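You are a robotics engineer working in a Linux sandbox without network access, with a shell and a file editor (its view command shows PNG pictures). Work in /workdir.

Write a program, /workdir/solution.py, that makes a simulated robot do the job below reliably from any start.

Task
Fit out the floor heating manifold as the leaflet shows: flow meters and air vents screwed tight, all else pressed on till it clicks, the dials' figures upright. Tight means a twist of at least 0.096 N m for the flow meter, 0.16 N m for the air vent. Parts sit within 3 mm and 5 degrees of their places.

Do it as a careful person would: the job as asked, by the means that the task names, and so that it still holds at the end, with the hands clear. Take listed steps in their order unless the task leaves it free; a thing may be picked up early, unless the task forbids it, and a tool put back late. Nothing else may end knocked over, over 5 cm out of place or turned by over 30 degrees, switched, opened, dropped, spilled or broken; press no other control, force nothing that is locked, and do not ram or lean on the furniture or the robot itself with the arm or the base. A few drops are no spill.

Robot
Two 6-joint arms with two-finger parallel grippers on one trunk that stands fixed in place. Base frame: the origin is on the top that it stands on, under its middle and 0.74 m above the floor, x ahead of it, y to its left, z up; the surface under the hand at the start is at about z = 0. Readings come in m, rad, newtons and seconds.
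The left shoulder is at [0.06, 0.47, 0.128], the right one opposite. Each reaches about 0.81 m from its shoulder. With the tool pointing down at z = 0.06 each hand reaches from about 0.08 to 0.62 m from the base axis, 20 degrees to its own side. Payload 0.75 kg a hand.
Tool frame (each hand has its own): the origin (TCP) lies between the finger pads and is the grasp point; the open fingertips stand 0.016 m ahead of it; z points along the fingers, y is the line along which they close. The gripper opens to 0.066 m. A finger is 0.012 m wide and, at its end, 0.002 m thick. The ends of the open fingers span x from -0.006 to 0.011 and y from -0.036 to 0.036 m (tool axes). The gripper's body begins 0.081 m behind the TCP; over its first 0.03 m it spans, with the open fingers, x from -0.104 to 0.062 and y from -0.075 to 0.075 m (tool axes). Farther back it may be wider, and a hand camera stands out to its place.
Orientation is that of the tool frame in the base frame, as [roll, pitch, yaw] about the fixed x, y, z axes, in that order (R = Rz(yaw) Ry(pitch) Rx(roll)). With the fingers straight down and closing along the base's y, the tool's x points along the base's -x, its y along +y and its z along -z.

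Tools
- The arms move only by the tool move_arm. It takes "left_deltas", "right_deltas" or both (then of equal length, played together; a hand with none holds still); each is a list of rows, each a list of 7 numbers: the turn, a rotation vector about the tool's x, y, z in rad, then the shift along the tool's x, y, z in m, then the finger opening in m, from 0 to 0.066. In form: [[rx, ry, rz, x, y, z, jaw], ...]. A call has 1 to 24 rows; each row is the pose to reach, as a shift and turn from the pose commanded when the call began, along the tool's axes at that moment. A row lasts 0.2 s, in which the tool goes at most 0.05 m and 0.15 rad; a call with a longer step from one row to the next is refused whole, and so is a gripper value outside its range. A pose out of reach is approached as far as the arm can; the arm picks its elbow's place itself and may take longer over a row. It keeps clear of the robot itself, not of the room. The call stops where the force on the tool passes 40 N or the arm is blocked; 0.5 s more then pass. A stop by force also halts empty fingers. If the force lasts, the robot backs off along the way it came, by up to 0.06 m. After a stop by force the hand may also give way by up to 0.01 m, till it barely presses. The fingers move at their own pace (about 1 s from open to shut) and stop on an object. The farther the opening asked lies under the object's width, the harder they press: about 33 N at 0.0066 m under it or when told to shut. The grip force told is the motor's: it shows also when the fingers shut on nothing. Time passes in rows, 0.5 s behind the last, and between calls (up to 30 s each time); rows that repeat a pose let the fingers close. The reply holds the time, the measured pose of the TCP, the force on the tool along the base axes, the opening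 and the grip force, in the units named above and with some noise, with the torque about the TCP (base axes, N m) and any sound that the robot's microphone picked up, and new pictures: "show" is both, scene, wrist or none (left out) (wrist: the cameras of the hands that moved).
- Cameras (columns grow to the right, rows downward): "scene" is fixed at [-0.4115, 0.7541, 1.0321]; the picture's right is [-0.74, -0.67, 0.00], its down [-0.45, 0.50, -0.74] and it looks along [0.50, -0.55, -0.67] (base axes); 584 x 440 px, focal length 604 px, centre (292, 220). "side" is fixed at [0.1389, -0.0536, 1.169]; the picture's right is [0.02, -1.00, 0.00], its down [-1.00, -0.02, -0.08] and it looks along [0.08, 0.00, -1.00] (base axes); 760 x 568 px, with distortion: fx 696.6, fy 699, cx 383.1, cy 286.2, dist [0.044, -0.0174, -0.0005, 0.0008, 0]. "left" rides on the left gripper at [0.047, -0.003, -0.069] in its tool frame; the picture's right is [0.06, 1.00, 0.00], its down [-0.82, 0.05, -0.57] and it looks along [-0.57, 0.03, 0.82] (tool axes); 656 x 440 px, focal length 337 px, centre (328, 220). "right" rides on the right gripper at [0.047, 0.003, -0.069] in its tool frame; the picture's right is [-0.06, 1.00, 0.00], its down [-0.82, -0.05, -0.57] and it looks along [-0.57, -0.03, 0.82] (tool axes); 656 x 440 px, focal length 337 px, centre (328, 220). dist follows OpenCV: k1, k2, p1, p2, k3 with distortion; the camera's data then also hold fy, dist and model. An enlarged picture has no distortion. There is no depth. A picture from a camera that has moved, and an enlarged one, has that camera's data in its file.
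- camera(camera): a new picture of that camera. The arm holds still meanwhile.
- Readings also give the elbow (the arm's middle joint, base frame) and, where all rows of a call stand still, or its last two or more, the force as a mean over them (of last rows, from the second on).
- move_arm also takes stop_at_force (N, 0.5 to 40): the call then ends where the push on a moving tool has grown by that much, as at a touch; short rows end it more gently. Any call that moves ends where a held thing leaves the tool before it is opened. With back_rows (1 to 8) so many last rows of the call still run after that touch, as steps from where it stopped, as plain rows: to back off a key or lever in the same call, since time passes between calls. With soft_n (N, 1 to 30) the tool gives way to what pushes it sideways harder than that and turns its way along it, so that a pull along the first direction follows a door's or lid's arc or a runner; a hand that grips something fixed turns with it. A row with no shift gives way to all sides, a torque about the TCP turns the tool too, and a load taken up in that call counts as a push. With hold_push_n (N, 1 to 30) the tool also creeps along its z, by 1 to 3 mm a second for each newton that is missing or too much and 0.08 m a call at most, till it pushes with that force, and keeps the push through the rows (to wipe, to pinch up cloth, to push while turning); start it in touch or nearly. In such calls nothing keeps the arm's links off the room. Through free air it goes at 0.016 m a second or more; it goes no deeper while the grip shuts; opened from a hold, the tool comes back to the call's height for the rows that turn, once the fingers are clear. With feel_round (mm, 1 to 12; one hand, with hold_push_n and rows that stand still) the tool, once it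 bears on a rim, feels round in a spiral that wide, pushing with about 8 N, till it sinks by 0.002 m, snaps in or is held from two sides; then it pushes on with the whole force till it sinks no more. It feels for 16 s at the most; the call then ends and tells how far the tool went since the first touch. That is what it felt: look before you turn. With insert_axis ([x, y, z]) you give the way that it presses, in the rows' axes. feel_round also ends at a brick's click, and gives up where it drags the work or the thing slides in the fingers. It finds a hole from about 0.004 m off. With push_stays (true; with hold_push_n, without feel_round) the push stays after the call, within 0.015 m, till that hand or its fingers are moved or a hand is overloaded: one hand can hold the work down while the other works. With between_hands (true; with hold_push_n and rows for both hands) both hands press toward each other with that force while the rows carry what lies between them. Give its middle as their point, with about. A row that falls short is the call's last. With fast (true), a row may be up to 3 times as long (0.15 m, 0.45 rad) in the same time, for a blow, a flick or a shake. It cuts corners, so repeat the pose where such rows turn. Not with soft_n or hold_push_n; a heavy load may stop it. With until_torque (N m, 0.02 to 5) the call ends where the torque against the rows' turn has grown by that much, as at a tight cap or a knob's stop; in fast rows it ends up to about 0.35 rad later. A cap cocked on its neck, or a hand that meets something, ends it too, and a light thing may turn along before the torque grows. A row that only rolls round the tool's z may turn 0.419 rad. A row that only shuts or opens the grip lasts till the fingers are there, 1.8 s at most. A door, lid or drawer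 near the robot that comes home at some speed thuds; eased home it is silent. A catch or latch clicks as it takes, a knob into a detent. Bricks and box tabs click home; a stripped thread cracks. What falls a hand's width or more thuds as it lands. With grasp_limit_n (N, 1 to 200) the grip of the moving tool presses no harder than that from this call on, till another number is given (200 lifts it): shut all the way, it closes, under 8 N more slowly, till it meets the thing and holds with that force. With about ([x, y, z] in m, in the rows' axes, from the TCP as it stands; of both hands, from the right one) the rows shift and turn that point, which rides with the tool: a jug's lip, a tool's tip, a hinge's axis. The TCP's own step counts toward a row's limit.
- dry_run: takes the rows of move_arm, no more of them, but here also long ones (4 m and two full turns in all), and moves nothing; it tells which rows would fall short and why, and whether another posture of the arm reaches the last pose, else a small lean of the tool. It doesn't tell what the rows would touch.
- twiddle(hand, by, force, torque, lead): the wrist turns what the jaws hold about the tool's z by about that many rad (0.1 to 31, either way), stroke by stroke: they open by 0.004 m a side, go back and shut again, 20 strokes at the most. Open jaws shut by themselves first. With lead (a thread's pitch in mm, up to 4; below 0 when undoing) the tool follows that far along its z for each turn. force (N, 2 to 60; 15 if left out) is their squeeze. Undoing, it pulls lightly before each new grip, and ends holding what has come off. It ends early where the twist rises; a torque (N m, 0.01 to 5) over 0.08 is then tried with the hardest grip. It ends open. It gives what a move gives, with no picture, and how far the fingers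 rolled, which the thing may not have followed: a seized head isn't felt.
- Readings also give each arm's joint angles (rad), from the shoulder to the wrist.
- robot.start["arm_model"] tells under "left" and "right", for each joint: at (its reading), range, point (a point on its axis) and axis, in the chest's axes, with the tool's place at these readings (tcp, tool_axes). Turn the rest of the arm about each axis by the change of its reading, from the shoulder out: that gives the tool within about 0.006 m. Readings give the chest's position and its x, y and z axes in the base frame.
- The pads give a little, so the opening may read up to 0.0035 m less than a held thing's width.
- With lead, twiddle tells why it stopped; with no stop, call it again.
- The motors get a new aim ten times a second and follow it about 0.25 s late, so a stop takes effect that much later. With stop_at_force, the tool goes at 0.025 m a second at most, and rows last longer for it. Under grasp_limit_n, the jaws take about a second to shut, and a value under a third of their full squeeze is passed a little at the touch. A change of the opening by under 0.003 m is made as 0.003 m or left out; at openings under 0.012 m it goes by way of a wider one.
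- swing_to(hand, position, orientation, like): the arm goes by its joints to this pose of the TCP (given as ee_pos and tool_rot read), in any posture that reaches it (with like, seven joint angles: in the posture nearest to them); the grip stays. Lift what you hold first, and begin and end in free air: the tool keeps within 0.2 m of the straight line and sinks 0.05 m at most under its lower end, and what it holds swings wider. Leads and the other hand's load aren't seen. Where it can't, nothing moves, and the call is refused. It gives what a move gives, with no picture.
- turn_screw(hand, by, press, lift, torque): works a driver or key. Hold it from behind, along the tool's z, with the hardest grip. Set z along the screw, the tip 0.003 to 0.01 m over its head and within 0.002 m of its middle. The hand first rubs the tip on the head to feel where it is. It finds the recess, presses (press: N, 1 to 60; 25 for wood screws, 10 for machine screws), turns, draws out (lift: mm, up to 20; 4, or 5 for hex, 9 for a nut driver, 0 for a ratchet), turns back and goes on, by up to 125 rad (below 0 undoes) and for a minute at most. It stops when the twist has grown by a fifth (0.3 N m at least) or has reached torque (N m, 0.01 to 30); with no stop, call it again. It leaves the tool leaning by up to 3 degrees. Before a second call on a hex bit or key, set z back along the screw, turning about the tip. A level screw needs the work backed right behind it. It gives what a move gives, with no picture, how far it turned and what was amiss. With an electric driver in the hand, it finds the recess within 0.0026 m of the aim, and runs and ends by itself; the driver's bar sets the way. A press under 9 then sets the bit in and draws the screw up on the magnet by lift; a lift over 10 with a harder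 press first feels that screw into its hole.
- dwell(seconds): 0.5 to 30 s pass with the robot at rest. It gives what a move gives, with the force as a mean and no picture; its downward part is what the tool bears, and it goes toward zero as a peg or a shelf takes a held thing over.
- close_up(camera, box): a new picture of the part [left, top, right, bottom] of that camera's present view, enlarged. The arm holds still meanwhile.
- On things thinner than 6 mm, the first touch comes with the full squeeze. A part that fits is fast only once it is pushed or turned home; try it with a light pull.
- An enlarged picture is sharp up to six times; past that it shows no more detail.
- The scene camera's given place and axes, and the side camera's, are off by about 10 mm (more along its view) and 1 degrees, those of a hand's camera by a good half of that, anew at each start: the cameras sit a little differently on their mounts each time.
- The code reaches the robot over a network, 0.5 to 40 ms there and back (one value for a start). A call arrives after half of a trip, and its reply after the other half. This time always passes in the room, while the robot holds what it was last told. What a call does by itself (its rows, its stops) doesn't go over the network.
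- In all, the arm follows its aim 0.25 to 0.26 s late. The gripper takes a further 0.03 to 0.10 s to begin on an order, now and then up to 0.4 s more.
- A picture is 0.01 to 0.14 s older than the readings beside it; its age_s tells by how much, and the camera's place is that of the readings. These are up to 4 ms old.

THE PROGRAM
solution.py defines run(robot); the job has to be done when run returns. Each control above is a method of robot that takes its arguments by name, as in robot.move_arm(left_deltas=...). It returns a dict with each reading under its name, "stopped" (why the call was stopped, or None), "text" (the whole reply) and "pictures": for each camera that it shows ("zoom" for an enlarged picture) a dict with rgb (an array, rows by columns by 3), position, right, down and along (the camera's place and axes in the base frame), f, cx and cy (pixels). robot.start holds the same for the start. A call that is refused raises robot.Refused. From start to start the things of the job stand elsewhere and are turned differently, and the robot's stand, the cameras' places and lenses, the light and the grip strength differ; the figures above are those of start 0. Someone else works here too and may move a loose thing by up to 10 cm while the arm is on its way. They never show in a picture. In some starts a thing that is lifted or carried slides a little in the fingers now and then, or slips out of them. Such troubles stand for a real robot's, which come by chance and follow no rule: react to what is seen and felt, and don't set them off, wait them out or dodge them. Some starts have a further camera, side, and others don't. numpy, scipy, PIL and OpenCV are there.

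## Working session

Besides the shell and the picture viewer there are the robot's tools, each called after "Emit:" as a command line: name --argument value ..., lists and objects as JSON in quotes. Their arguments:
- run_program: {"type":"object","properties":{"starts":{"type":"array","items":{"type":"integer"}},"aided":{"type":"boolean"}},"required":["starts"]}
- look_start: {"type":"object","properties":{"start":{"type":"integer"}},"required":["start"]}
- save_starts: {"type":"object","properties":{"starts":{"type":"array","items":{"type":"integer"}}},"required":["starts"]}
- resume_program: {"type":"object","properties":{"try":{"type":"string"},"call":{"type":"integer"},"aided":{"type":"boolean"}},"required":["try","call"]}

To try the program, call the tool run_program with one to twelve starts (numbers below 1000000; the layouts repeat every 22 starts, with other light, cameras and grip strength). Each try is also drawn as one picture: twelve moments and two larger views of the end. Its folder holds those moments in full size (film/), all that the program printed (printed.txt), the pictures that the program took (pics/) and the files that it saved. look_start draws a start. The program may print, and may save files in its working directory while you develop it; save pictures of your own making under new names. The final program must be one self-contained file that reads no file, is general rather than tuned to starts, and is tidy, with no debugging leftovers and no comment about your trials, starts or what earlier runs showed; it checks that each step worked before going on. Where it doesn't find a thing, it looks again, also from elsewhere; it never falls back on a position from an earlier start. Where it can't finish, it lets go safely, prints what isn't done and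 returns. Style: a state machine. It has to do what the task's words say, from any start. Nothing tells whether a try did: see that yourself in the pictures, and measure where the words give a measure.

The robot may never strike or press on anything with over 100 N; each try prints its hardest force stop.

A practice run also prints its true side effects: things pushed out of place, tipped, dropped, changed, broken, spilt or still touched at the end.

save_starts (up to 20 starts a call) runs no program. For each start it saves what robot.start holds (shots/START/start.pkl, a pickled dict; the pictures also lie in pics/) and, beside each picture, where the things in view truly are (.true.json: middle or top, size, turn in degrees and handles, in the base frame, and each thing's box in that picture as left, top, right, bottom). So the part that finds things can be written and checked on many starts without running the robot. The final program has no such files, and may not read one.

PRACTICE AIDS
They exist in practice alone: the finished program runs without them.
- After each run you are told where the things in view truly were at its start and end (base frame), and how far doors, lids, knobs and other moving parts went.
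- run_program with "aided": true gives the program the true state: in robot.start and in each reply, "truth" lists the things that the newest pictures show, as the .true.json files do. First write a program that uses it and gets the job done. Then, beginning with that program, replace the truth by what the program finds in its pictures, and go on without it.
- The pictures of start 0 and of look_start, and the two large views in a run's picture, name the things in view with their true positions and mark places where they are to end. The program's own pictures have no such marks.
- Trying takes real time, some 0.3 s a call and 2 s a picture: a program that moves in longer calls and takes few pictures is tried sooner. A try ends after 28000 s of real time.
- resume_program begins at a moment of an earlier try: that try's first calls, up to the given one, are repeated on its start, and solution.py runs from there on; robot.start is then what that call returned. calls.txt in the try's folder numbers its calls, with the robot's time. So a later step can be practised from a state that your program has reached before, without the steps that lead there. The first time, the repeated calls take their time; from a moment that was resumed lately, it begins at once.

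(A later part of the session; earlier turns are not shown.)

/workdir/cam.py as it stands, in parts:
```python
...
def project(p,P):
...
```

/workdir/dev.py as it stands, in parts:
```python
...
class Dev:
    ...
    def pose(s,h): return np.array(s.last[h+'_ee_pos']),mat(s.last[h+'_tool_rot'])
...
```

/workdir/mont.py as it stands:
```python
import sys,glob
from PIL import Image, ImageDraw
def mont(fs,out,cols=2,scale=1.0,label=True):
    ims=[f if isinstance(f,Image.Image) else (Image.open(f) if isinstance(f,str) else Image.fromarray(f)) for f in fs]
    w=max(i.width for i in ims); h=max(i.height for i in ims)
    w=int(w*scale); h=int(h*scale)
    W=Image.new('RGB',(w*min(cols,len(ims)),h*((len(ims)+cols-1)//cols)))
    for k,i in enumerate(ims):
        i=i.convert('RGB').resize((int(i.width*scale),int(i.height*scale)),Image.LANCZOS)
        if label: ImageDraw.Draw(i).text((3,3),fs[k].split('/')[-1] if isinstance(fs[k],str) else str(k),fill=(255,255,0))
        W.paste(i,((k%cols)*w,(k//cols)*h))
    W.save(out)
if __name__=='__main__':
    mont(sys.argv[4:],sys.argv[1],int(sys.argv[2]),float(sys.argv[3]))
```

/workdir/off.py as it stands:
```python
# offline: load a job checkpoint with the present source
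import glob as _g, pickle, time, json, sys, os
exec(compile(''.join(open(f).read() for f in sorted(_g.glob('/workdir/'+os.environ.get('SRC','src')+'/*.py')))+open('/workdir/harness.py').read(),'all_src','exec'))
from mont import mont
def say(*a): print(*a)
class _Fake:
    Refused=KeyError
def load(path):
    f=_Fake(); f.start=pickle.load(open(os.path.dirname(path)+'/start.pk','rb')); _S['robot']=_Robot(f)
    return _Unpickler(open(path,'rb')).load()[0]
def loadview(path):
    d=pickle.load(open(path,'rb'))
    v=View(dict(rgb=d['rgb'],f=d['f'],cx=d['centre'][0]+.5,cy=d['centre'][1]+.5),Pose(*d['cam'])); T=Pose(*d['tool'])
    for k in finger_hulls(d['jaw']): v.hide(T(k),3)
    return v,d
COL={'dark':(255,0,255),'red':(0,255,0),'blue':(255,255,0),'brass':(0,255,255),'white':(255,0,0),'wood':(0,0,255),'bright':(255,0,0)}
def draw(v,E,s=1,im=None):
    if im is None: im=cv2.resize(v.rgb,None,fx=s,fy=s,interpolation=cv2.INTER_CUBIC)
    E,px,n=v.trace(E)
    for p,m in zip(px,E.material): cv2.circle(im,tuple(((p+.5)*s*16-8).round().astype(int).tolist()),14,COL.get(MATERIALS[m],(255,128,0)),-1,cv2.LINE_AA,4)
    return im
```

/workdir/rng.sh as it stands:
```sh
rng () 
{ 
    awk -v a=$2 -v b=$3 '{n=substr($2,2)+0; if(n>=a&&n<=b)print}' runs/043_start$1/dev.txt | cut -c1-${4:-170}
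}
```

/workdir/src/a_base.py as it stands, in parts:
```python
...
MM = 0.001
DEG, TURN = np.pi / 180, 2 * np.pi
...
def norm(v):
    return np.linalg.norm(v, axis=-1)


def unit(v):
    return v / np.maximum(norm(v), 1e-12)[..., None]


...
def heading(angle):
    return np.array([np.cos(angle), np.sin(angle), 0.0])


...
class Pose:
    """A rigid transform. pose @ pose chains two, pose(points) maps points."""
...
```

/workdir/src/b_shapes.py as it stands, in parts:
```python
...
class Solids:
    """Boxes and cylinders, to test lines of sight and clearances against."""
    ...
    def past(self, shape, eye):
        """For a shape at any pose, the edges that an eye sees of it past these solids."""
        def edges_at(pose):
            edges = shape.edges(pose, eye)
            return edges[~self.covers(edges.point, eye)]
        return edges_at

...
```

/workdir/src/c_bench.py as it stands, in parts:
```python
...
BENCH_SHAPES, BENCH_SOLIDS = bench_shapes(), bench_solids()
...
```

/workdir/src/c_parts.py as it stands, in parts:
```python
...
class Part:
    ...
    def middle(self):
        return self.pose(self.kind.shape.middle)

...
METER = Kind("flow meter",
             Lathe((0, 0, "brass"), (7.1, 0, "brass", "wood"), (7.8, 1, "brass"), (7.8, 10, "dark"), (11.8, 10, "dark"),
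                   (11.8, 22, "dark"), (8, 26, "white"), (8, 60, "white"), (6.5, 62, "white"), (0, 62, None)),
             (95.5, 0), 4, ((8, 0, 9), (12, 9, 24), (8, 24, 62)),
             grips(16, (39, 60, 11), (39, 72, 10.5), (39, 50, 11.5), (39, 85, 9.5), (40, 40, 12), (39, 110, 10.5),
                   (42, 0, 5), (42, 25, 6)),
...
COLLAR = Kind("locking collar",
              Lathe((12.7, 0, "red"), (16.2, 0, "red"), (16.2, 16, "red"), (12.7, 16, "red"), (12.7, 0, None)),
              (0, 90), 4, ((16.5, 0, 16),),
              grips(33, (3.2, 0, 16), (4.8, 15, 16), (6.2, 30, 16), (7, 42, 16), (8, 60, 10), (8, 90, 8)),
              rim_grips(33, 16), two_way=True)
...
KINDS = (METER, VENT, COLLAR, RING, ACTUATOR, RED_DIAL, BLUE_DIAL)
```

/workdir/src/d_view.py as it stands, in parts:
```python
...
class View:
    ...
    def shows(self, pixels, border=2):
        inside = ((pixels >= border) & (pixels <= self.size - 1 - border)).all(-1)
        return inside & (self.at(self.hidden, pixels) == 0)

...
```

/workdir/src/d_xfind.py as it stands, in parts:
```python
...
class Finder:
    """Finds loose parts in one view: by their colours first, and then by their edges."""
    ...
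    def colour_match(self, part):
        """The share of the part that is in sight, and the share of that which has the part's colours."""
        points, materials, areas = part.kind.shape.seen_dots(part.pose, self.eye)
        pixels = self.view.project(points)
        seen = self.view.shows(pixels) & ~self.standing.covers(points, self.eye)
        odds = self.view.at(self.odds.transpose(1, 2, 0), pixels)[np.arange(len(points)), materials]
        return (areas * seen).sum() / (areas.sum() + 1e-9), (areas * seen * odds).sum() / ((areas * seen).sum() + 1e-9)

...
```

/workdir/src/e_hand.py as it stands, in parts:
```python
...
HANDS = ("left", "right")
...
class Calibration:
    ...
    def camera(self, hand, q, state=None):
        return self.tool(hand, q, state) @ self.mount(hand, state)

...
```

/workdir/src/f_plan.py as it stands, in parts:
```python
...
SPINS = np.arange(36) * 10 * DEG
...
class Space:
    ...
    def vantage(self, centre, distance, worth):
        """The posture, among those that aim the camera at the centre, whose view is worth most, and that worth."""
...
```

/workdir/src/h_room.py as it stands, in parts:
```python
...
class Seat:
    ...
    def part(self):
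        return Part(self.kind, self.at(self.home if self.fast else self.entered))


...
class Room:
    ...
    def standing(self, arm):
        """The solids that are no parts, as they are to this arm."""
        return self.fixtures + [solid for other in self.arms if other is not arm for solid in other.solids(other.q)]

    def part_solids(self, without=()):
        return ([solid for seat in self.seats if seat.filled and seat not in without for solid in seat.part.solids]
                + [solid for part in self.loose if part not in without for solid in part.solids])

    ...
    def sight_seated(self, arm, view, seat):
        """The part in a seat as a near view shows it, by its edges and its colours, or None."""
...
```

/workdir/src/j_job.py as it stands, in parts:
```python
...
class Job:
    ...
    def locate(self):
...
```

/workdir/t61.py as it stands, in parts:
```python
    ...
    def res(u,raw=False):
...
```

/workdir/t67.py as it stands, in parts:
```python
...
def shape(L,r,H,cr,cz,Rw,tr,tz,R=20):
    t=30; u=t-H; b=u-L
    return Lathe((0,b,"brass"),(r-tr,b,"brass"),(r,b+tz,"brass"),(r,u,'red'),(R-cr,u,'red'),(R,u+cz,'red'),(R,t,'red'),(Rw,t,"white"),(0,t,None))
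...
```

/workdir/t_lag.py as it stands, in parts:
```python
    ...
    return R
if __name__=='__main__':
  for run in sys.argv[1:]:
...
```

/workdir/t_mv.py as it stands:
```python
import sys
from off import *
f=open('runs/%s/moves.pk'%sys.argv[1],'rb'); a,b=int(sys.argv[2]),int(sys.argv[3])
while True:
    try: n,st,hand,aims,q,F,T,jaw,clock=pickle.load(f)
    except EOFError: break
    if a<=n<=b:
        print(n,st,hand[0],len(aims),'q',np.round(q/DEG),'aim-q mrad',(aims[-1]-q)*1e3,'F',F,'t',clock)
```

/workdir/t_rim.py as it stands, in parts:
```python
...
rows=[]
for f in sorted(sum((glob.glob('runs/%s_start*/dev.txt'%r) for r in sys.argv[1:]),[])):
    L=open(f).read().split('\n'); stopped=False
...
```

```bash
cd /workdir && nproc && cat > t_occ.py <<'E'
import sys,glob
from off import *
import multiprocessing as mp
KN={k.name:k for k in KINDS}
def setup(job,d):
    r=job.room
    for s,(f,dn) in zip(r.seats,d['seats']): s.filled,s.done,s.fast=f,dn,dn
    r.loose=[Part(KN[n],Pose(p,R),doubt) for n,p,R,doubt in d['loose']]
    r.calibration.state[:4]=d['bench']; r.leaflet=Pose(*d['leaflet'])
    for a,q in zip(r.arms,d['other']): a.q=q
    return r,r.arms[HANDS.index(d['hand'])]
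def work(run):
    job=load(sorted(glob.glob(run+'/j*.pk'))[3]); out=[]
    for f in sorted(glob.glob(run+'/v*.pk')):
        v,d=loadview(f)
        if not d['held'] or d['state'] not in('INSERT','CARRY'): continue
        r,arm=setup(job,d); kind=KN[d['held'][0]]; pose=Pose(*d['tool'])@Pose(*d['held'][1:]); res=[]
        for sol in (BENCH_SOLIDS[:2]+r.part_solids(r.loose), BENCH_SOLIDS+r.part_solids(r.loose)):
            spread=np.kron(np.eye(2),d['tool'][1])@np.diag(np.r_[np.array([1,4,1])*DEG,np.array([1.5,.5,1.5])*MM])
            fit=v.locate(Solids(sol).past(kind.shape,v.camera.p),pose,pose(kind.shape.middle),spread,10); res.append(fit)
        out.append((f,kind.name,d['state'],unit(pose.p-v.camera.p)[2],res[0].share,res[1].share,res[0].count,res[1].count,norm(res[0].pose.p-res[1].pose.p)*1e3,norm(res[0].pose.p-pose.p)*1e3,norm(res[1].pose.p-pose.p)*1e3))
    return out
if __name__=='__main__':
    runs=sorted(sum((glob.glob('runs/%s_start*'%r) for r in sys.argv[1:]),[]))
    R=sum(mp.Pool(4).map(work,runs),[]); print(len(R))
    for r in R:
        if abs(r[4]-r[5])>0.06 or r[8]>0.8 or r[4]<0.5: print('%s %s %s rayz %.2f share %.2f %.2f n %d %d diff %.1f moved %.1f %.1f'%r)
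E
python3 t_occ.py 040 041 043 2>&1 | tail -50
```

```text
2
360
runs/040_start1003/v0056.pk flow meter INSERT rayz -0.37 share 0.72 0.82 n 114 96 diff 0.1 moved 0.5 0.6
runs/040_start1003/v0715.pk locking collar INSERT rayz -0.75 share 0.44 0.44 n 64 64 diff 0.0 moved 0.6 0.6
runs/040_start1003/v0760.pk locking collar INSERT rayz -0.75 share 0.43 0.43 n 63 63 diff 0.0 moved 1.2 1.2
runs/040_start1003/v0767.pk locking collar INSERT rayz -0.75 share 0.39 0.39 n 64 64 diff 0.0 moved 1.4 1.4
runs/040_start1003/v0911.pk locking collar INSERT rayz -0.76 share 0.38 0.38 n 69 69 diff 0.0 moved 0.7 0.7
runs/040_start1003/v1010.pk locking collar INSERT rayz -0.96 share 0.45 0.45 n 79 79 diff 0.0 moved 4.8 4.8
runs/040_start1003/v1132.pk locking collar INSERT rayz -0.96 share 0.46 0.46 n 76 76 diff 0.0 moved 3.2 3.2
runs/040_start1003/v1237.pk locking collar INSERT rayz -0.96 share 0.43 0.43 n 92 92 diff 0.0 moved 2.4 2.4
runs/040_start1008/v0062.pk flow meter INSERT rayz -0.85 share 0.79 0.90 n 70 61 diff 0.0 moved 0.5 0.5
runs/040_start1008/v0146.pk flow meter INSERT rayz -0.85 share 0.85 0.97 n 71 62 diff 0.0 moved 1.0 1.0
runs/040_start1008/v0216.pk flow meter INSERT rayz -0.74 share 0.74 0.86 n 76 61 diff 0.5 moved 0.1 0.6
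runs/040_start1008/v0444.pk flow meter INSERT rayz -0.83 share 0.81 0.95 n 69 59 diff 0.0 moved 1.0 1.0
runs/041_start1003/v0153.pk flow meter INSERT rayz -0.37 share 0.72 0.80 n 112 95 diff 0.1 moved 0.6 0.6
runs/041_start1003/v0744.pk locking collar INSERT rayz -0.74 share 0.39 0.39 n 65 65 diff 0.0 moved 1.1 1.1
runs/041_start1003/v0916.pk air vent INSERT rayz -0.38 share 0.53 0.62 n 117 99 diff 0.2 moved 1.5 1.4
runs/041_start1003/v1128.pk air vent INSERT rayz -0.23 share 0.59 0.68 n 115 99 diff 0.1 moved 1.6 1.5
runs/041_start1008/v0058.pk flow meter INSERT rayz -0.85 share 0.82 0.90 n 72 63 diff 0.1 moved 0.6 0.7
runs/041_start1008/v0143.pk flow meter INSERT rayz -0.85 share 0.79 0.91 n 73 64 diff 0.0 moved 1.0 1.0
runs/041_start1008/v0222.pk flow meter INSERT rayz -0.74 share 0.74 0.85 n 76 62 diff 0.3 moved 0.3 0.5
runs/041_start1008/v0336.pk flow meter INSERT rayz -0.03 share 0.69 0.76 n 125 107 diff 0.2 moved 3.0 2.9
runs/041_start1008/v0685.pk air vent INSERT rayz -0.40 share 0.70 0.79 n 114 96 diff 0.3 moved 1.1 1.3
runs/041_start1008/v0796.pk air vent INSERT rayz -0.20 share 0.68 0.78 n 115 97 diff 0.0 moved 0.3 0.3
runs/043_start1012/v0057.pk flow meter INSERT rayz -0.16 share 0.71 0.84 n 116 99 diff 0.1 moved 0.8 0.9
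runs/043_start1012/v0138.pk flow meter INSERT rayz -0.79 share 0.71 0.85 n 71 59 diff 0.0 moved 0.6 0.5
runs/043_start1012/v0223.pk flow meter INSERT rayz 0.05 share 0.58 0.71 n 122 99 diff 0.0 moved 0.2 0.2
runs/043_start1012/v0328.pk flow meter INSERT rayz -0.82 share 0.76 0.89 n 68 58 diff 0.0 moved 0.4 0.4
runs/043_start1012/v0606.pk air vent INSERT rayz -0.29 share 0.67 0.79 n 114 96 diff 0.1 moved 2.1 2.0
runs/043_start1017/v0550.pk flow meter INSERT rayz -0.20 share 0.67 0.74 n 114 98 diff 0.1 moved 0.6 0.5
runs/043_start1017/v0637.pk flow meter INSERT rayz 0.02 share 0.57 0.68 n 123 104 diff 0.0 moved 0.1 0.1
runs/043_start1017/v1317.pk air vent INSERT rayz -0.19 share 0.66 0.78 n 112 97 diff 0.0 moved 1.0 1.0
runs/043_start1022/v0059.pk flow meter INSERT rayz -0.35 share 0.72 0.82 n 111 94 diff 0.1 moved 0.6 0.5
runs/043_start1022/v0142.pk flow meter INSERT rayz -0.33 share 0.63 0.71 n 111 93 diff 0.5 moved 0.3 0.5
runs/043_start1022/v0209.pk flow meter CARRY rayz -0.85 share 0.24 0.24 n 70 70 diff 0.0 moved 4.4 4.4
runs/043_start1022/v0214.pk flow meter INSERT rayz -0.88 share 0.34 0.34 n 69 69 diff 0.0 moved 4.6 4.6
runs/043_start1022/v0218.pk flow meter INSERT rayz -0.88 share 0.38 0.38 n 75 75 diff 0.0 moved 1.1 1.1
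runs/043_start1022/v0223.pk flow meter INSERT rayz -0.88 share 0.38 0.38 n 75 75 diff 0.0 moved 1.3 1.3
runs/043_start1022/v0303.pk flow meter INSERT rayz -0.86 share 0.81 0.92 n 69 61 diff 0.0 moved 0.8 0.8
runs/043_start1022/v0539.pk locking collar INSERT rayz -0.92 share 0.44 0.44 n 62 62 diff 0.0 moved 1.2 1.2
runs/043_start1022/v0826.pk air vent INSERT rayz -0.43 share 0.67 0.75 n 119 104 diff 0.0 moved 0.2 0.2
runs/043_start1023/v0405.pk flow meter INSERT rayz 0.03 share 0.51 0.61 n 118 99 diff 0.1 moved 0.5 0.4
```

```bash
cd /workdir && . rng.sh; rng 1022 196 262 170 | grep -v "scan missing\|seated\|look [lr]"; R=runs/043_start1022; python3 mont.py v/a.png 3 0.8 $R/o0205_held.jpg $R/o0209_held.jpg $R/o0214_held.jpg $R/o0223_held.jpg $R/o0228_held.jpg $(ls $R/o023*scan.jpg | head -1) $(ls $R/o05[3-9]*.jpg $R/o06[0-1]*.jpg | head -9) 2>&1 | tail -1; ls $R/o05[3-9]*.jpg $R/o06[0-1]*.jpg  $R/o02[0-3]*
```

```text
293 #201       line z 20.5 [-1.  -0.1 -1. ] F [1.5 4.7 0. ]
296 #205     held True 0.89/0.90/0.90 72 slid [-0.1  0.1  0.1 -0.  -0.   0.1] mid [-4.7  0.1 11.8] lean 72.0 -0.5 jaw 14.3
296 #205 CARRY 
306 #209     held True 0.12/0.24/0.41 72 slid [-0.1 -0.4  2.7  0.   0.  -0. ] mid [-10.7   3.4  16.9] lean 67.6 -8.7 jaw 14.3
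306 #209 INSERT flow meter 4
310 #214     held False 0.30/0.34/0.40 63 slid [ -3.3  16.9  -6.7 -17.4  -1.8   1.7] mid [-10.7   3.4  16.9] lean 67.6 -8.7 jaw 14.3
311 #215 INSERT flow meter 4
313 #218     held False 0.33/0.38/0.37 74 slid [-1.2 -2.   0.3  0.5 -0.5 -0.9] mid [-10.7   3.4  16.9] lean 67.6 -8.7 jaw 14.3
314 #219 INSERT flow meter 4
318 #223     held False 0.35/0.38/0.44 62 slid [ -4.8  14.1  -6.5 -14.9  -3.4   1.1] mid [-10.7   3.4  16.9] lean 67.6 -8.7 jaw 14.3
319 #224 SET_DOWN 
328 #228     held False 0.32/0.38/0.38 73 slid [ 0.4  2.8 -0.3 -0.9  1.3  3.8] mid [-10.7   3.4  16.9] lean 67.6 -8.7 jaw 14.3
331 #230       line z 20.3 [2.4 0.7 7. ] F [ 0.3 -2.4 11.8]
335 #235 PLAN 
335 #235 CHECK 
345 #246 PLAN 
345 #246   pick ('left', 'flow meter [-229.  129.   11.] tilt 96 d0.9', 'lean 60 w16 ', 'spin 180', 'score 5.2')
345 #246 APPROACH 
352 #250 GRASP 
360 #257       line z 20.2 [ 0.5 -1.2  1.9] F [ 1.5 -1.1  1.1]
363 #259       ! move_arm ['stopped in row 4 (left hand): the held thing left the tool; the commanded pose is now the measured one']
363 #259 !! Could not take the part: stopped in row 4 (left hand): the held thing left the tool; the commanded pose is now the measured one.
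363 #259 RECOVER 
runs/043_start1022/o0205_held.jpg
runs/043_start1022/o0209_held.jpg
runs/043_start1022/o0214_held.jpg
runs/043_start1022/o0218_held.jpg
runs/043_start1022/o0223_held.jpg
runs/043_start1022/o0228_held.jpg
runs/043_start1022/o0235_scan.jpg
runs/043_start1022/o0237_seated.jpg
runs/043_start1022/o0539_held.jpg
runs/043_start1022/o0555_seated.jpg
runs/043_start1022/o0558_seated.jpg
runs/043_start1022/o0561_seated.jpg
runs/043_start1022/o0564_seated.jpg
runs/043_start1022/o0567_scan.jpg
runs/043_start1022/o0580_held.jpg
runs/043_start1022/o0585_held.jpg
runs/043_start1022/o0589_held.jpg
runs/043_start1022/o0594_held.jpg
runs/043_start1022/o0614_held.jpg
```

View /workdir/v/a.png

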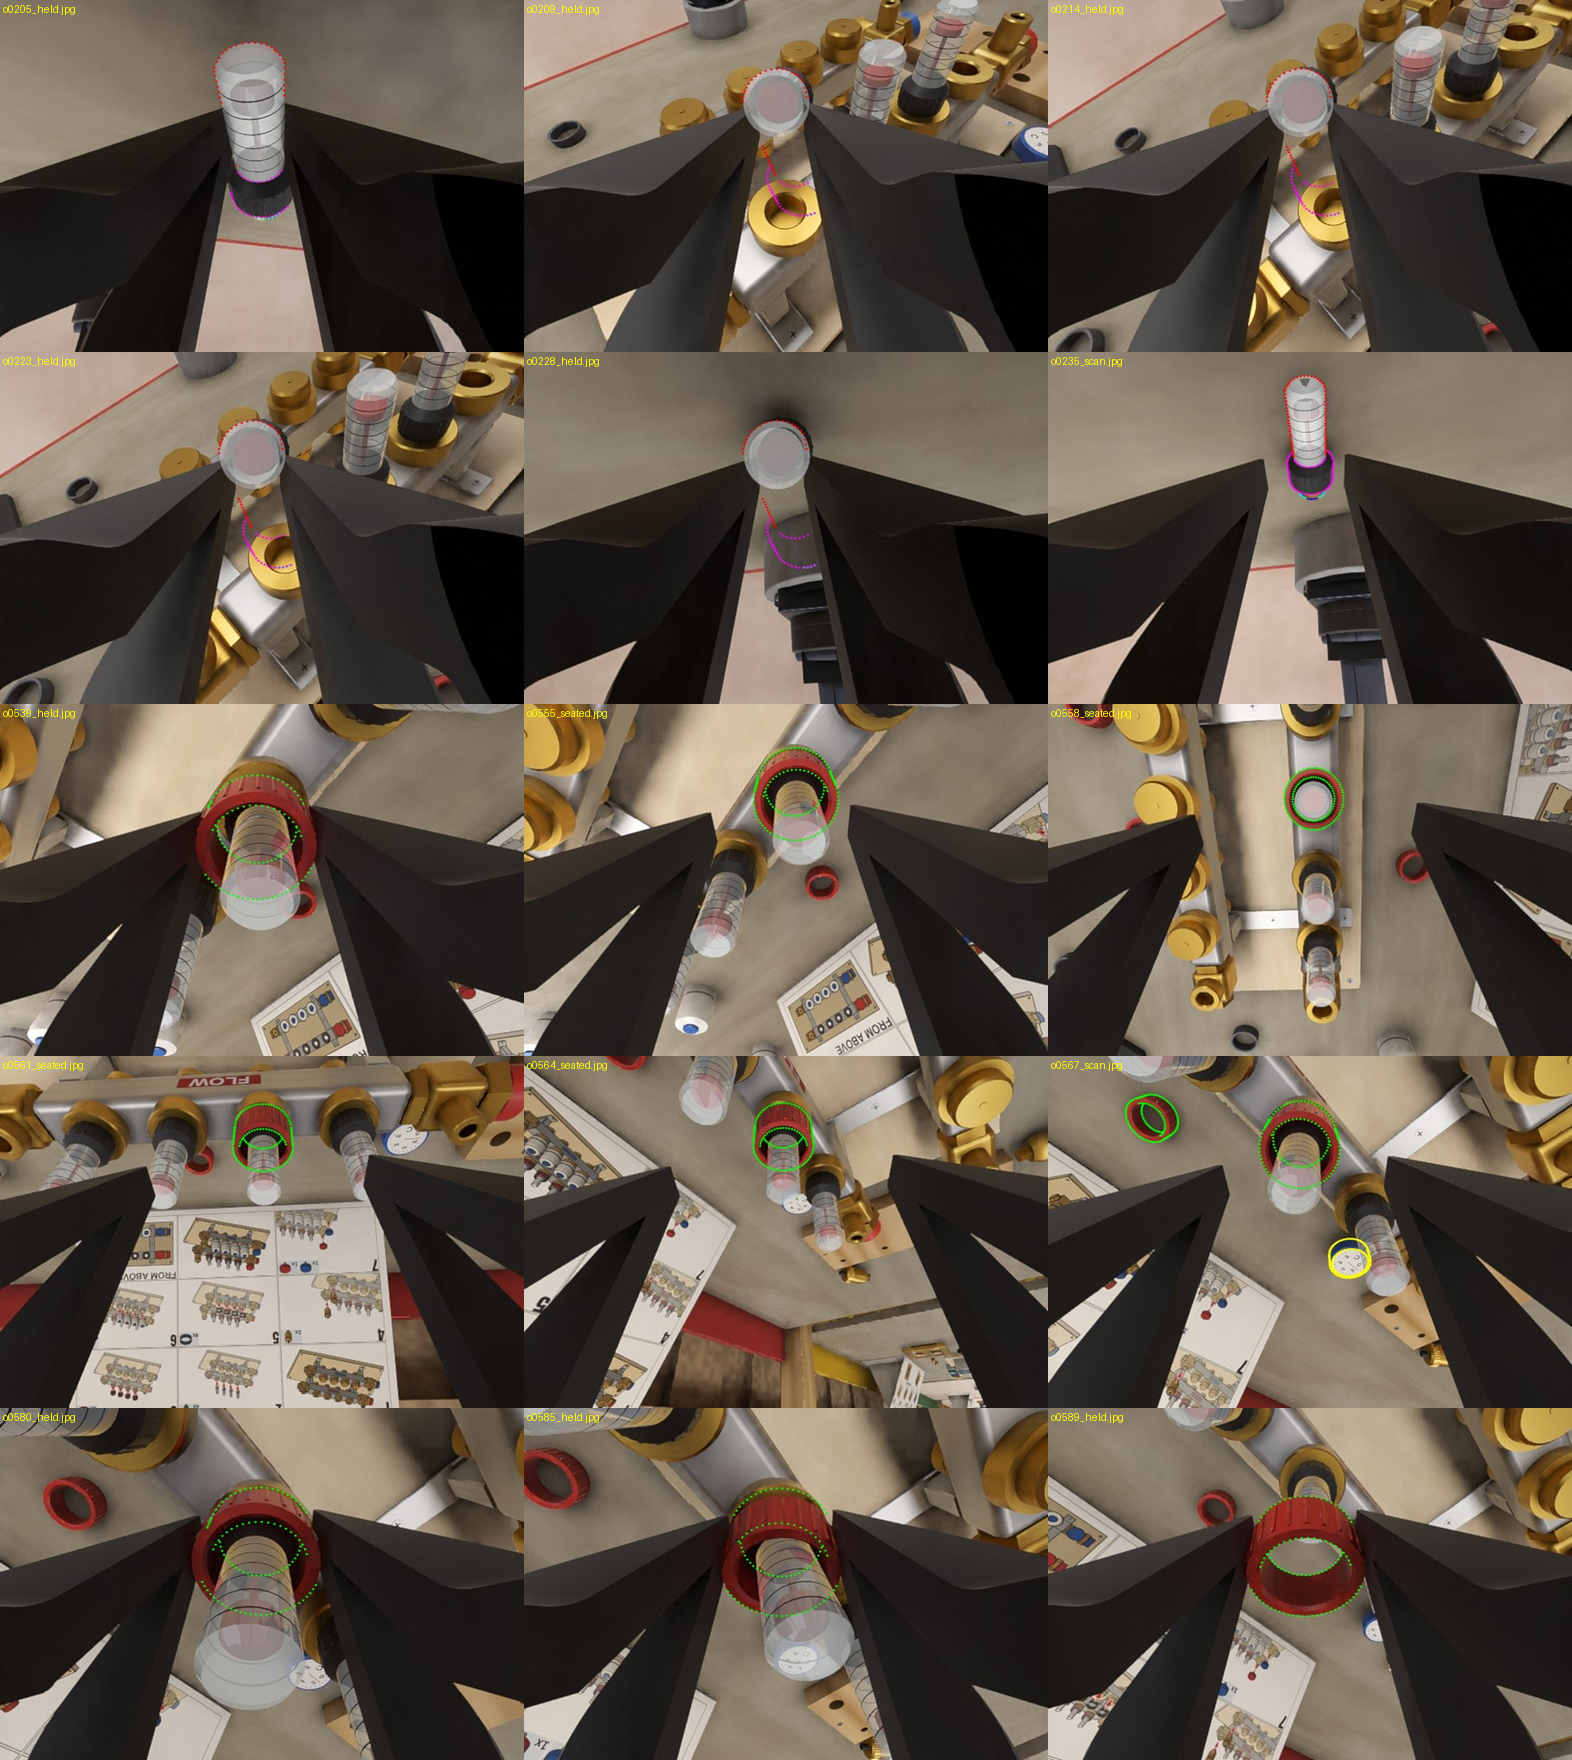

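```bash
cd /workdir && . rng.sh; rng 1022 529 612 230 | grep -v "scan missing\|look [lr]"; python3 t_mv.py 043_start1022 540 554;  python3 t_mv.py 043_start1022 570 584
```

```text
731 #529     held True 0.78/0.78/0.79 102 slid [-0.5 -0.1  6.7  0.1 -0.2 -0.3] mid [ 1.8  0.  10.5] lean 1.8 0.2 jaw 31.3
731 #529 INSERT locking collar 2
744 #539     held True 0.45/0.44/0.46 75 slid [ 0.8  5.1  6.3 -0.8 -2.5 -9.4] mid [ 1.7 -0.2 10.3] lean 1.6 0.4 jaw 31.3
753 #547       sink off [0. 0.] rim +0.0 depth 11.2 at [-0.2 -0.5] F [-3.5 -5.   0.6]
753 #547 PRESS 
755 #548       press 18 z 113.2 [ 0.2 -0.4  0.3 -0.2 -0.2 -0.5] F [ 3.7  3.2 13.4]
756 #549       press 30 z 112.7 [ 0.5 -0.5  0.3 -0.2 -0.1 -0.2] F [ 2.1  3.5 16.7]
758 #550       ! move_arm ['heard: snap']
758 #550       press 42 z 112.5 [ 0.5 -0.5  0.1  0.3  0.2 -0.9] F [ 4.   4.5 23.7]
758 #550 RELEASE 
761 #553       ! move_arm ['heard: pop']
761 #553 CHECK 
762 #555     seated locking collar 2 True 0.82 99 [ 4.4  3.  -0.  -0.8  0.8  0.8] search 0.81
765 #558     seated locking collar 2 True 0.85 94 [-1.   1.2 -0.  -0.5 -0.3 -0.9] search 0.85
768 #561     seated locking collar 2 True 0.77 101 [ 0.8  2.9 -0.  -0.8  0.1  1.2] search 0.77
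771 #564     seated locking collar 2 True 0.75 102 [-2.9  1.2  0.  -0.5 -0.7  1.2] search 0.75
771 #564 PLAN 
771 #564   pick ('right', 'locking collar [ 50.  25. 119.] tilt 0 d0.0', 'lean -0 w33 ', 'spin 50', 'score 5.1')
771 #564 APPROACH 
773 #567 GRASP 
782 #575       line z 130.7 [-2.1 -0.5 -3.7] F [3.  3.1 1.6]
784 #577       ! move_arm ['stopped in row 5 (right hand): the force on the tool passed its limit at 44 N (the readings are from after the stop); the commanded pose is now the measured one']
784 #577 !! Could not take the part: stopped in row 5 (right hand): the force on the tool passed its limit at 44 N (the readings are from after the stop); the commanded pose is now the measured one.
784 #577 RECOVER 
786 #580     held True 0.44/0.47/0.59 48 slid [-1.   0.1  0.1  3.6  4.6 -6.7] mid [0.3 0.9 6.4] lean 0.4 -0.4 jaw 33.8
786 #580 CARRY 
788 #581     route pace 0.6 3
789 #582       ! move_arm ['stopped in row 6 (right hand): the arm was blocked (hand on something outside); the commanded pose is now the measured one']
789 #582 !! Could not bring the part over its seat: stopped in row 6 (right hand): the arm was blocked (hand on something outside); the commanded pose is now the measured one.
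789 #582 RECOVER 
791 #583       ! move_arm ['stopped in row 5 (right hand): the force on the tool passed its limit at 42 N (the readings are from after the stop); the commanded pose is now the measured one']
792 #585     held True 0.52/0.50/0.55 57 slid [ 0.7 -5.6  5.9  0.6 -0.1 -0.1] mid [ 0.1 -0.1  6.2] lean 0.4 -0.2 jaw 31.1
792 #585 CARRY 
795 #589     held True 0.57/0.95/0.98 97 slid [-0.2 -0.2  0.2  0.1 -0.  -0.1] mid [-2.9 -0.1  8.4] lean -6.7 1.5 jaw 31.1
795 #589 INSERT locking collar 3
800 #594     held True 0.83/0.86/0.86 69 slid [ 0.  -0.3 -0.   0.1  0.  -0.1] mid [-3.  -0.1  8.4] lean -6.7 1.6 jaw 31.1
806 #599       sink off [0. 0.] rim +0.0 depth 11.4 at [0.2 0.6] F [ 1.6 -0.3  4.1]
806 #599 PRESS 
808 #600       press 18 z 113.0 [ 0.1 -0.3  0.3 -0.1  0.  -0.2] F [-0.9 -1.3 10.7]
809 #601       press 30 z 112.8 [ 0.1 -0.4  0.3  0.  -0.1 -0.1] F [ 3.3  1.5 21.1]
811 #602       press 42 z 112.8 [ 0.  -0.4  0.5 -0.3  0.2 -0. ] F [ 0.8  1.3 24.7]
812 #603       press 54 z 112.8 [-0.1 -0.4  0.5 -0.2 -0.3 -0.4] F [ 3.3  4.  36. ]
814 #604       press 54 z 112.4 [-0.1 -0.5  0.5  0.1  0.2  0. ] F [ 4.1  4.2 36.9]
814 #605       press 52 z 112.4 [-0.1 -0.5  0.5 -0.1 -0.  -0. ] F [ 0.6  1.4 34.7]
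815 #606       press 53 z 112.4 [-0.1 -0.5  0.5 -0.1 -0.  -0. ] F [ 1.7  1.1 35.2]
816 #607       press 54 z 112.4 [-0.1 -0.5  0.7 -0.2 -0.   0.2] F [ 2.1  2.3 30.6]
818 #608       press 61 z 112.6 [-0.1 -0.4  0.7 -0.3 -0.1 -0.2] F [ 3.7  4.5 37.6]
818 #609       press 58 z 112.4 [-0.1 -0.5  0.7 -0.1  0.   0.1] F [ 2.6  2.2 32.2]
821 #611 SET_DOWN 
540 INSERT r 2 q [47. 33. 57. -1. 89. 98.] aim-q mrad [  0.9  -3.9 -30.   -4.3  11.    6.8] F [0.2 0.5 1.4] t 745.4
541 INSERT r 2 q [47. 33. 57. -1. 89. 98.] aim-q mrad [  0.2  -0.3 -38.6  -4.1  15.1   9.9] F [-5.2 -4.8 -2.7] t 746.4
542 INSERT r 2 q [47. 33. 56. -1. 90. 98.] aim-q mrad [  0.3   2.8 -37.4  -3.8  14.   13.2] F [-5.7 -6.1 -1.9] t 747.3
543 INSERT r 2 q [47. 34. 56. -1. 90. 99.] aim-q mrad [ -2.1   3.9 -35.8  -0.7  13.6   3.5] F [-4.9 -3.3 -1.3] t 748.3
544 INSERT r 5 q [47. 33. 58. -1. 88. 98.] aim-q mrad [ -0.  -12.8 -12.9  -0.1   5.1   3.8] F [3.8 2.7 0.4] t 749.8
545 INSERT r 2 q [47. 33. 58. -1. 88. 98.] aim-q mrad [  0.8  -8.2 -20.4  -3.5   1.9  13.7] F [ 1.  -0.6  1.4] t 750.8
546 INSERT r 4 q [47. 33. 60. -1. 86. 98.] aim-q mrad [  0.6  -2.4 -18.8  -0.4  13.2  12.1] F [1.4 1.4 6.3] t 752.1
547 INSERT r 2 q [47. 33. 60. -1. 86. 98.] aim-q mrad [  0.3   1.9 -25.4   0.5  10.   11.2] F [-3.5 -5.   0.6] t 753.1
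548 PRESS r 6 q [47. 33. 60. -1. 86. 98.] aim-q mrad [-0.8  9.5 -1.7 -1.3  9.8  4.2] F [ 3.7  3.2 13.4] t 754.8
549 PRESS r 5 q [47. 33. 60. -1. 85. 98.] aim-q mrad [-0.4 27.5 -0.2 -3.7 17.7  5.1] F [ 2.1  3.5 16.7] t 756.4
550 PRESS r 5 q [47. 33. 60. -1. 85. 98.] aim-q mrad [ 0.3 39.   9.8 -5.6 19.3  2.3] F [ 4.   4.5 23.7] t 757.9
551 RELEASE r 2 q [47. 33. 61. -1. 85. 98.] aim-q mrad [ -0.3  -4.1 -10.4  -1.    8.3  -0.3] F [7.4 8.1 6.7] t 758.9
552 RELEASE r 1 q [47. 33. 62. -1. 85. 98.] aim-q mrad [ -0.6  -3.8 -26.6  -0.9  12.1   4. ] F [2.7 2.7 1.2] t 759.8
553 RELEASE r 5 q [47. 32. 55. -1. 92. 98.] aim-q mrad [ -3.3 -16.4 -42.4  -1.3  18.7   6.9] F [-0.1 -0.5 -2.7] t 761.4
554 CHECK r 1 q [47. 32. 55. -1. 92. 98.] aim-q mrad [ -3.2 -15.8 -42.   -1.1  19.2   6.9] F [-0.5 -0.8 -2.7] t 762.1
571 GRASP r 2 q [48. 35. 55. -2. 91. -1.] aim-q mrad [ -7.1  -4.  -17.4  -1.4  -0.9  -1.5] F [-2.6 -2.3 -0.3] t 777.2
572 GRASP r 3 q [47. 35. 55. -2. 91. -1.] aim-q mrad [ -3.5  -2.9 -20.9  -4.7   8.2   7.4] F [1.3 3.  1.8] t 778.3
573 GRASP r 3 q [48. 35. 55. -3. 91. -1.] aim-q mrad [ -1.7  -3.3 -23.8  -0.9  13.5  10.5] F [-0.8  0.   0.8] t 779.5
574 GRASP r 2 q [48. 35. 55. -3. 91. -0.] aim-q mrad [ -5.1  -3.1 -27.8   6.9  17.    8.7] F [2.  1.8 1.5] t 780.4
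575 GRASP r 4 q [48. 35. 58. -3. 88. -1.] aim-q mrad [ -5.  -12.5 -16.5   6.    3.2  -1. ] F [3.  3.1 1.6] t 781.8
576 GRASP r 1 q [48. 35. 58. -3. 87. -1.] aim-q mrad [ -2.3 -12.8 -21.6   6.    8.7   5. ] F [1.2 0.7 0.7] t 782.9
577 GRASP r 6 q [48. 38. 52. -2. 94. -1.] aim-q mrad [   0.4  -43.7 -185.3   -1.9  144.8    2.1] F [-2.8 -4.2  0. ] t 784.4
578 RECOVER r 4 q [48. 40. 48. -2. 97. -1.] aim-q mrad [ -0.2 -41.6 -27.5   0.2  13.7   2.1] F [ -4.9  -6.8 -29.3] t 785.8
579 RECOVER r 1 q [48. 40. 48. -2. 97. -1.] aim-q mrad [ -0.1 -42.8 -25.7   0.1  13.    2.5] F [ -3.9  -6.1 -28.1] t 786.5
582 CARRY r 20 q [ 44.  36.  55.   6.  91. -11.] aim-q mrad [  -8.1 -188.5   75.5 -152.1   48.3  111.8] F [-3.2 -3.4 -4.5] t 789.3
583 RECOVER r 6 q [ 44.  39.  50.   5.  96. -11.] aim-q mrad [  -5.9  -13.5 -193.8   18.9  151.5   29.7] F [ 3.2  2.8 10.1] t 790.7
584 RECOVER r 1 q [ 44.  39.  50.   5.  96. -11.] aim-q mrad [ 0.   1.8 -3.4 -0.2  3.3  0.2] F [2.6 3.  8.1] t 791.5
```

```bash
cd /workdir && cat > t_fp.py <<'E'
from t_occ import *
def work(run):
    job=load(sorted(glob.glob(run+'/j*.pk'))[3]); out=[]
    for f in sorted(glob.glob(run+'/v*.pk')):
        v,d=loadview(f)
        if d['held'] or d['state']=='LOCATE': continue
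        r,arm=setup(job,d)
        for i,seat in enumerate(r.seats):
            if not seat.torque or norm(v.camera.p-seat.part.pose.p)>0.25: continue
            if seat.kind is METER and any(s.filled for s in r.seats if s.kind is COLLAR): continue
            px=v.project(seat.part.middle[None])
            if not v.shows(px)[0]: continue
            finder = Finder(v, r.standing(arm) + r.part_solids([seat]), r.on_table)
            p=r.sight_seated(arm,v,seat)
            ray=unit(seat.part.middle-v.camera.p)
            out.append((f,seat.name,seat.filled,seat.done,d['state'],ray[2],p and p.merit,p and finder.colour_match(p),p and (p.pose.p-seat.part.pose.p)*1e3,p and p.tilt/DEG))
    return out
if __name__=='__main__':
    runs=sorted(sum((glob.glob('runs/%s_start*'%r) for r in sys.argv[1:]),[]))
    R=sum(mp.Pool(2).map(work,runs),[]); pickle.dump(R,open('fp.pk','wb'))
    for k in ('air vent','flow meter'):
        E=[r for r in R if r[1].startswith(k) and not r[2]]; F=[r for r in R if r[1].startswith(k) and r[2]]
        print(k,'empty',len(E),'seen',sum(r[6] is not None for r in E),'filled',len(F),'seen',sum(r[6] is not None for r in F))
        for r in E:
            if r[6] is not None: print('  FP',r[0][5:],r[1],r[4],'ray %.2f merit %.2f sight %.2f col %.2f'%(r[5],r[6],*r[7]),r[8],'tilt %.1f'%r[9])
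        C=[r for r in F if r[4]=='CHECK' and r[6] is not None]
        print('  true checks merit',np.percentile([r[6]*100 for r in C],[0,5,25,50]),'col',np.percentile([r[7][1]*100 for r in C],[0,5,25,50]),'xy',np.percentile([norm(r[8][:2]) for r in C],[50,95,100]),'ray',np.percentile([r[5]*100 for r in C],[0,25,50,100]))
E
time python3 t_fp.py 040 041 043 2>&1 | tail -60
```

```text
    seated flow meter 4 False 0.18 115 [ 1.5 -2.3 -0.  -3.3 -1.6 -0.6] search 0.18
    seated flow meter 1 False 0.15 126 [-0.2  1.3 -0.  -1.4 -1.5  5. ] search 0.15
    seated flow meter 2 True 0.97 126 [ 0.  -0.1 -0.  -0.1 -0.   4.8] search 0.97
    seated flow meter 1 False 0.27 112 [-0.7  0.4  0.  -0.4  0.1  4.8] search 0.27
    seated flow meter 2 True 0.95 126 [-0.  -0.  -0.   0.1  0.   0.2] search 0.95
    seated flow meter 1 True 0.96 132 [-0.3 -0.  -0.  -0.2  0.1  5.8] search 0.96
    seated flow meter 2 True 0.91 70 [ 0.7  0.7 -0.  -0.6 -0.2 -0.2] search 0.91
    seated flow meter 1 True 0.89 131 [-0.2  0.1  0.   0.1  0.1  5.6] search 0.89
    seated flow meter 1 True 0.91 131 [-0.1 -0.2 -0.   0.1  0.   0.7] search 0.91
    seated flow meter 2 True 0.63 115 [-0.4 -0.4 -0.  -0.2  0.2  0.8] search 0.63
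    seated flow meter 3 True 0.54 127 [ 1.2  1.6 -0.  -0.9 -0.4  1.1] search 0.54
    seated flow meter 4 True 0.69 144 [0.3 1.  0.  0.4 0.5 6.3] search 0.69
    seated air vent on the flow bar False 0.23 80 [-0.1  2.1 -0.   0.  -1.1 10.1] search 0.23
    seated air vent on the return bar False 0.10 87 [ 0.6 -0.3 -0.  -0.2 -0.5  3.4] search 0.10
    seated flow meter 2 True 0.89 108 [ 0.3  0.1  0.  -0.2  0.5 -0.3] search 0.89
    seated flow meter 3 True 0.90 126 [-0.3 -0.4 -0.  -0.1  0.1 -0.9] search 0.89
    seated flow meter 4 True 0.87 127 [ 0.2 -0.1 -0.   0.  -0.1  5. ] search 0.87
    seated air vent on the flow bar False 0.27 124 [-0.2  4.9 -0.   2.   1.1 -9. ] search 0.27
    seated air vent on the return bar False 0.23 120 [-2.2 -1.2 -0.  -0.5  0.7  9.3] search 0.23
    seated flow meter 3 True 1.00 67 [-0.1  0.1 -0.   0.   0.   0.4] search 1.00
    seated flow meter 4 True 0.97 126 [ 0.3 -0.2  0.   0.1 -0.1  1. ] search 0.97
    seated air vent on the flow bar False 0.19 63 [ 2.4  0.2  0.  -0.4 -4.1  1.9] search 0.19
    seated air vent on the flow bar True 0.76 145 [ 1.6  1.1  0.  -1.   1.3  4.7] search 0.76
    seated air vent on the return bar False 0.20 133 [ -2.    0.4   0.    1.5   1.2 -11.2] search 0.20
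    seated air vent on the flow bar True 0.71 142 [-0.1 -0.  -0.   0.  -0.1  4.1] search 0.70
    seated air vent on the return bar False 0.16 144 [ -1.3   1.   -0.    1.    0.4 -11.5] search 0.16
    seated air vent on the flow bar True 0.69 141 [-0.2  0.2 -0.   0.1  0.1 -0.8] search 0.69
    seated air vent on the flow bar True 0.55 121 [ 0.7  0.7 -0.  -0.4  0.6 -0.1] search 0.52
    seated air vent on the return bar True 0.77 149 [-0.8 -0.2 -0.   0.3 -1.2  3.9] search 0.77
    seated air vent on the return bar True 0.72 141 [ 0.3 -0.2 -0.   0.2  0.2  4.3] search 0.72
    seated air vent on the flow bar True 0.82 86 [ 0.1  1.4 -0.  -1.2 -0.   0.2] search 0.82
    seated air vent on the return bar True 0.69 141 [-0.6  0.7 -0.  -0.7 -0.9  0.4] search 0.69
    seated air vent on the flow bar True 0.69 68 [ 1.4  1.3 -0.   0.   0.1 -1.7] search 0.63
air vent empty 68 seen 2 filled 67 seen 64
  FP 040_start1008/v0772.pk air vent on the flow bar SEARCH ray -0.99 merit 0.47 sight 1.00 col 0.76 [ 0.2 -1.2 -4.9] tilt 1.7
  FP 041_start1008/v0397.pk air vent on the flow bar SEARCH ray -1.00 merit 0.66 sight 1.00 col 0.75 [-0.2  0.9 -3.8] tilt 6.7
  true checks merit [54.5 60.5 69.1 75.2] col [56.4 75.9 91.1 96. ] xy [0.6 1.5 1.8] ray [-100.   -91.6  -75.7   -1.2]
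flow meter empty 114 seen 21 filled 244 seen 241
  FP 040_start1003/v0293.pk flow meter 4 CHECK ray -0.71 merit 0.80 sight 0.73 col 0.81 [-0.7  0.4 -5.1] tilt 1.3
  FP 040_start1003/v0369.pk flow meter 4 SEARCH ray -0.97 merit 1.00 sight 1.00 col 0.91 [ 0.1  0.1 -3.8] tilt 0.9
  FP 040_start1003/v0380.pk flow meter 4 CHECK ray -1.00 merit 1.00 sight 1.00 col 0.81 [-0.1  0.1 -4.2] tilt 0.2
  FP 040_start1003/v0455.pk flow meter 2 CHECK ray -0.97 merit 0.98 sight 1.00 col 0.93 [ 0.2  0.1 -0. ] tilt 0.3
  FP 040_start1008/v0264.pk flow meter 2 CHECK ray -0.95 merit 0.98 sight 0.93 col 0.81 [ 0.1  0.  -0.2] tilt 0.2
  FP 040_start1008/v0355.pk flow meter 2 CHECK ray -0.98 merit 1.00 sight 1.00 col 0.93 [ 0.2 -0.2 -0.3] tilt 0.5
  FP 040_start1008/v0516.pk flow meter 4 CHECK ray -1.00 merit 1.00 sight 1.00 col 0.81 [ 0.1 -0.  -4.4] tilt 0.3
  FP 041_start1003/v0286.pk flow meter 4 CHECK ray -0.71 merit 0.86 sight 0.73 col 0.81 [-0.3  0.3 -5.5] tilt 1.0
  FP 041_start1003/v0351.pk flow meter 4 CHECK ray -0.64 merit 0.97 sight 0.80 col 0.93 [ 0.1  0.  -5.1] tilt 0.1
  FP 041_start1003/v0419.pk flow meter 4 CHECK ray -0.63 merit 0.90 sight 0.71 col 0.80 [-0.2  0.6 -5.8] tilt 1.7
  FP 041_start1003/v0422.pk flow meter 4 CHECK ray -0.85 merit 0.92 sight 0.70 col 0.79 [-0.1  0.3 -5.4] tilt 0.5
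  FP 041_start1003/v0431.pk flow meter 2 SEARCH ray -1.00 merit 1.00 sight 1.00 col 0.82 [ 0.2 -0.2 -0.3] tilt 0.4
  FP 041_start1003/v0443.pk flow meter 2 CHECK ray -0.97 merit 0.92 sight 1.00 col 0.91 [ 0.1  0.5 -1.3] tilt 0.7
  FP 041_start1003/v0443.pk flow meter 4 CHECK ray -0.95 merit 0.94 sight 1.00 col 0.92 [-0.1  0.1 -3.3] tilt 0.6
  FP 041_start1003/v0447.pk flow meter 4 SCREW ray -0.61 merit 0.95 sight 0.90 col 0.93 [ 0.  -0.1 -5.4] tilt 0.3
  FP 041_start1003/v0552.pk flow meter 4 CHECK ray -0.86 merit 0.98 sight 1.00 col 0.86 [ 0.2  0.1 -5.4] tilt 0.2
  FP 041_start1008/v0273.pk flow meter 2 CHECK ray -0.96 merit 0.96 sight 0.89 col 0.78 [-0.   0.  -0.2] tilt 0.1
  FP 041_start1008/v0341.pk flow meter 2 CHECK ray 0.12 merit 0.68 sight 0.95 col 0.79 [-0.1  0.1 -0. ] tilt 0.8
  FP 041_start1008/v0385.pk flow meter 2 CHECK ray -0.69 merit 0.98 sight 0.85 col 0.89 [ 0.1 -0.1  0.1] tilt 0.2
  FP 041_start1008/v0409.pk flow meter 2 CHECK ray -0.97 merit 0.98 sight 1.00 col 0.86 [ 0.  -0.6 -1.3] tilt 0.8
  FP 041_start1008/v0459.pk flow meter 4 CHECK ray -1.00 merit 1.00 sight 1.00 col 0.81 [ 0.2  0.2 -3.9] tilt 0.4
  true checks merit [52.6 69.  86.1 93.2] col [54.2 70.7 79.1 84.8] xy [0.2 0.6 1.1] ray [-99.9 -93.3 -84.2  24.9]
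real	0m48.756s
user	1m33.569s
sys	0m2.218s
```

```bash
cd /workdir && grep -n "def vantage" -A32 src/f_plan.py; cat > t_van2.py <<'E'
from t_occ import *
import types
for run in sorted(glob.glob('runs/043_start*')+glob.glob('runs/041_start*')):
    L=open(run+'/dev.txt').read(); ns=re.findall(r'#(\d+) SCREW air vent',L)
    for n in ns[:2]:
        job=load(run+'/j%04d.pk'%int(n)); room=job.room; seat=job.seat or next(s for s in room.seats if s.filled and not s.done)
        top = seat.part.pose((seat.kind.shape.top + 3 * MM) * Z)
        rim = top + seat.kind.shape.radius * np.array([heading(spin) for spin in SPINS[::6]])
        views=[types.SimpleNamespace(camera=room.calibration.camera(job.arm.hand,job.arm.q))]
        for k in range(3):
            v=room.vantage(top,0.15,rim,np.ones(len(rim)),views)
            if v: views.append(types.SimpleNamespace(camera=room.calibration.camera(v[0].hand,v[1])))
        print(run[5:],n,['%.2f/%.0f'%(unit(v.camera.p-seat.part.pose.p)[2],norm(v.camera.p-seat.part.pose.p)*1e3) for v in views])
E
python3 t_van2.py
```

```text
140:    def vantage(self, centre, distance, worth):
141-        """The posture, among those that aim the camera at the centre, whose view is worth most, and that worth."""
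142-        mount, best = self.arm.calibration.mount(self.arm.hand), (0, None)
143-        for yaw in np.arange(12) * np.pi / 6:
144-            for tilt in np.array([17, 0, -18, 35]) * DEG:
145-                R = about_z(yaw) @ DOWN @ about_y(tilt)
146-                tool = Pose(centre - R @ mount(distance * unit(np.array([0, -0.3, 1]))), R)
147-                q = self.posture(tool, 0.1)
148-                if q is not None and tool.p[2] > 0.1:
149-                    effort = 1 + 0.06 * np.abs(q - self.arm.q).sum()
150-                    value = worth(tool @ mount) / effort
151-                    if value > best[0] and self.clearance(q, JAW_OPEN, ROOMY) >= ROOMY:
152-                        best = (value, q)
153-        return best
154-
155-    def ways_up(self, q, clear):
156-        """The clear paths from a posture straight up, each a step longer than the last, and on to a folded arm."""
157-        tool, paths = self.arm.calibration.tool(self.arm.hand, q), [[q]]
158-        for rise in np.arange(0.035, 0.33 - tool.p[2], 0.035):
159-            last, higher = paths[-1][-1], self.posture(tool.shifted(rise * Z))
160-            if higher is None or np.abs(higher - last).max() > 0.6 or not clear(last, higher):
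161-                break
162-            paths.append([*paths[-1], higher])
163-        folded = np.array([q[0], -0.3, 1.6, 0, 1.6, q[5]])
164-        return paths + [[*paths[-1], folded]] * clear(paths[-1][-1], folded)
165-
166-    def route(self, goal, jaw, load=None):
167-        """Postures through which the arm gets to the goal and the pace at which it may, or None if there is no way.
168-
169-        The room that the arm needs grows with the distance from either end, and so does its height over the table.
170-        """
171-        ends = [(forward(self.arm.hand, q).p, self.clearance(q, jaw, ROOMY, load)) for q in (self.arm.q, goal)]
172-
041_start1003 921 ['0.42/130', '0.90/206', '0.98/213', '0.98/213']
041_start1003 1139 ['1.00/213', '0.90/206', '0.90/206', '0.90/206']
041_start1008 690 ['0.43/134', '1.00/215', '0.90/206', '0.90/206']
041_start1008 807 ['0.90/206', '1.00/215', '0.90/206', '0.90/206']
043_start1012 611 ['0.34/142', '0.98/213', '0.90/206', '0.98/213']
043_start1012 732 ['0.74/154', '0.98/213', '0.98/213', '0.98/213']
043_start1017 1206 ['0.89/169', '0.98/213', '0.98/213', '0.90/206']
043_start1017 1322 ['0.25/144', '0.90/206', '0.98/213', '0.90/206']
043_start1022 831 ['0.44/136', '0.90/206', '0.90/206', '1.00/215']
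043_start1022 1046 ['0.74/145', '0.98/213', '0.97/213', '0.90/206']
043_start1023 830 ['0.88/165', '0.98/213', '0.97/213', '0.90/206']
043_start1023 940 ['0.86/164', '0.98/213', '0.97/213', '0.98/213']
```

```bash
cd /workdir && python3 - <<'P'
from mont import mont
from PIL import Image
P='runs/042_start1012/pics/'
ims=[Image.open(P+f).crop((220,0,440,160)).resize((660,480),Image.LANCZOS) for f in('638_left.png','642_left.png','718_left.png','787_left.png')]
ims+= [Image.open('runs/043_start1023/'+f).resize((660,443)) for f in ('o0645_held.jpg','o0825_held.jpg')]
mont(ims,'v/a.png',2,1)
P
awk '$1>=590 && $1<=600' runs/042_start1012/calls.txt | tr '\n' ';'
```

```text
590 793.7 s move_arm;591 793.7 s camera;592 794.9 s move_arm;593 797.1 s move_arm;594 798.8 s move_arm;595 802.0 s move_arm;596 803.9 s move_arm;597 804.8 s move_arm;598 806.0 s move_arm;599 807.1 s move_arm;600 808.0 s move_arm;
```

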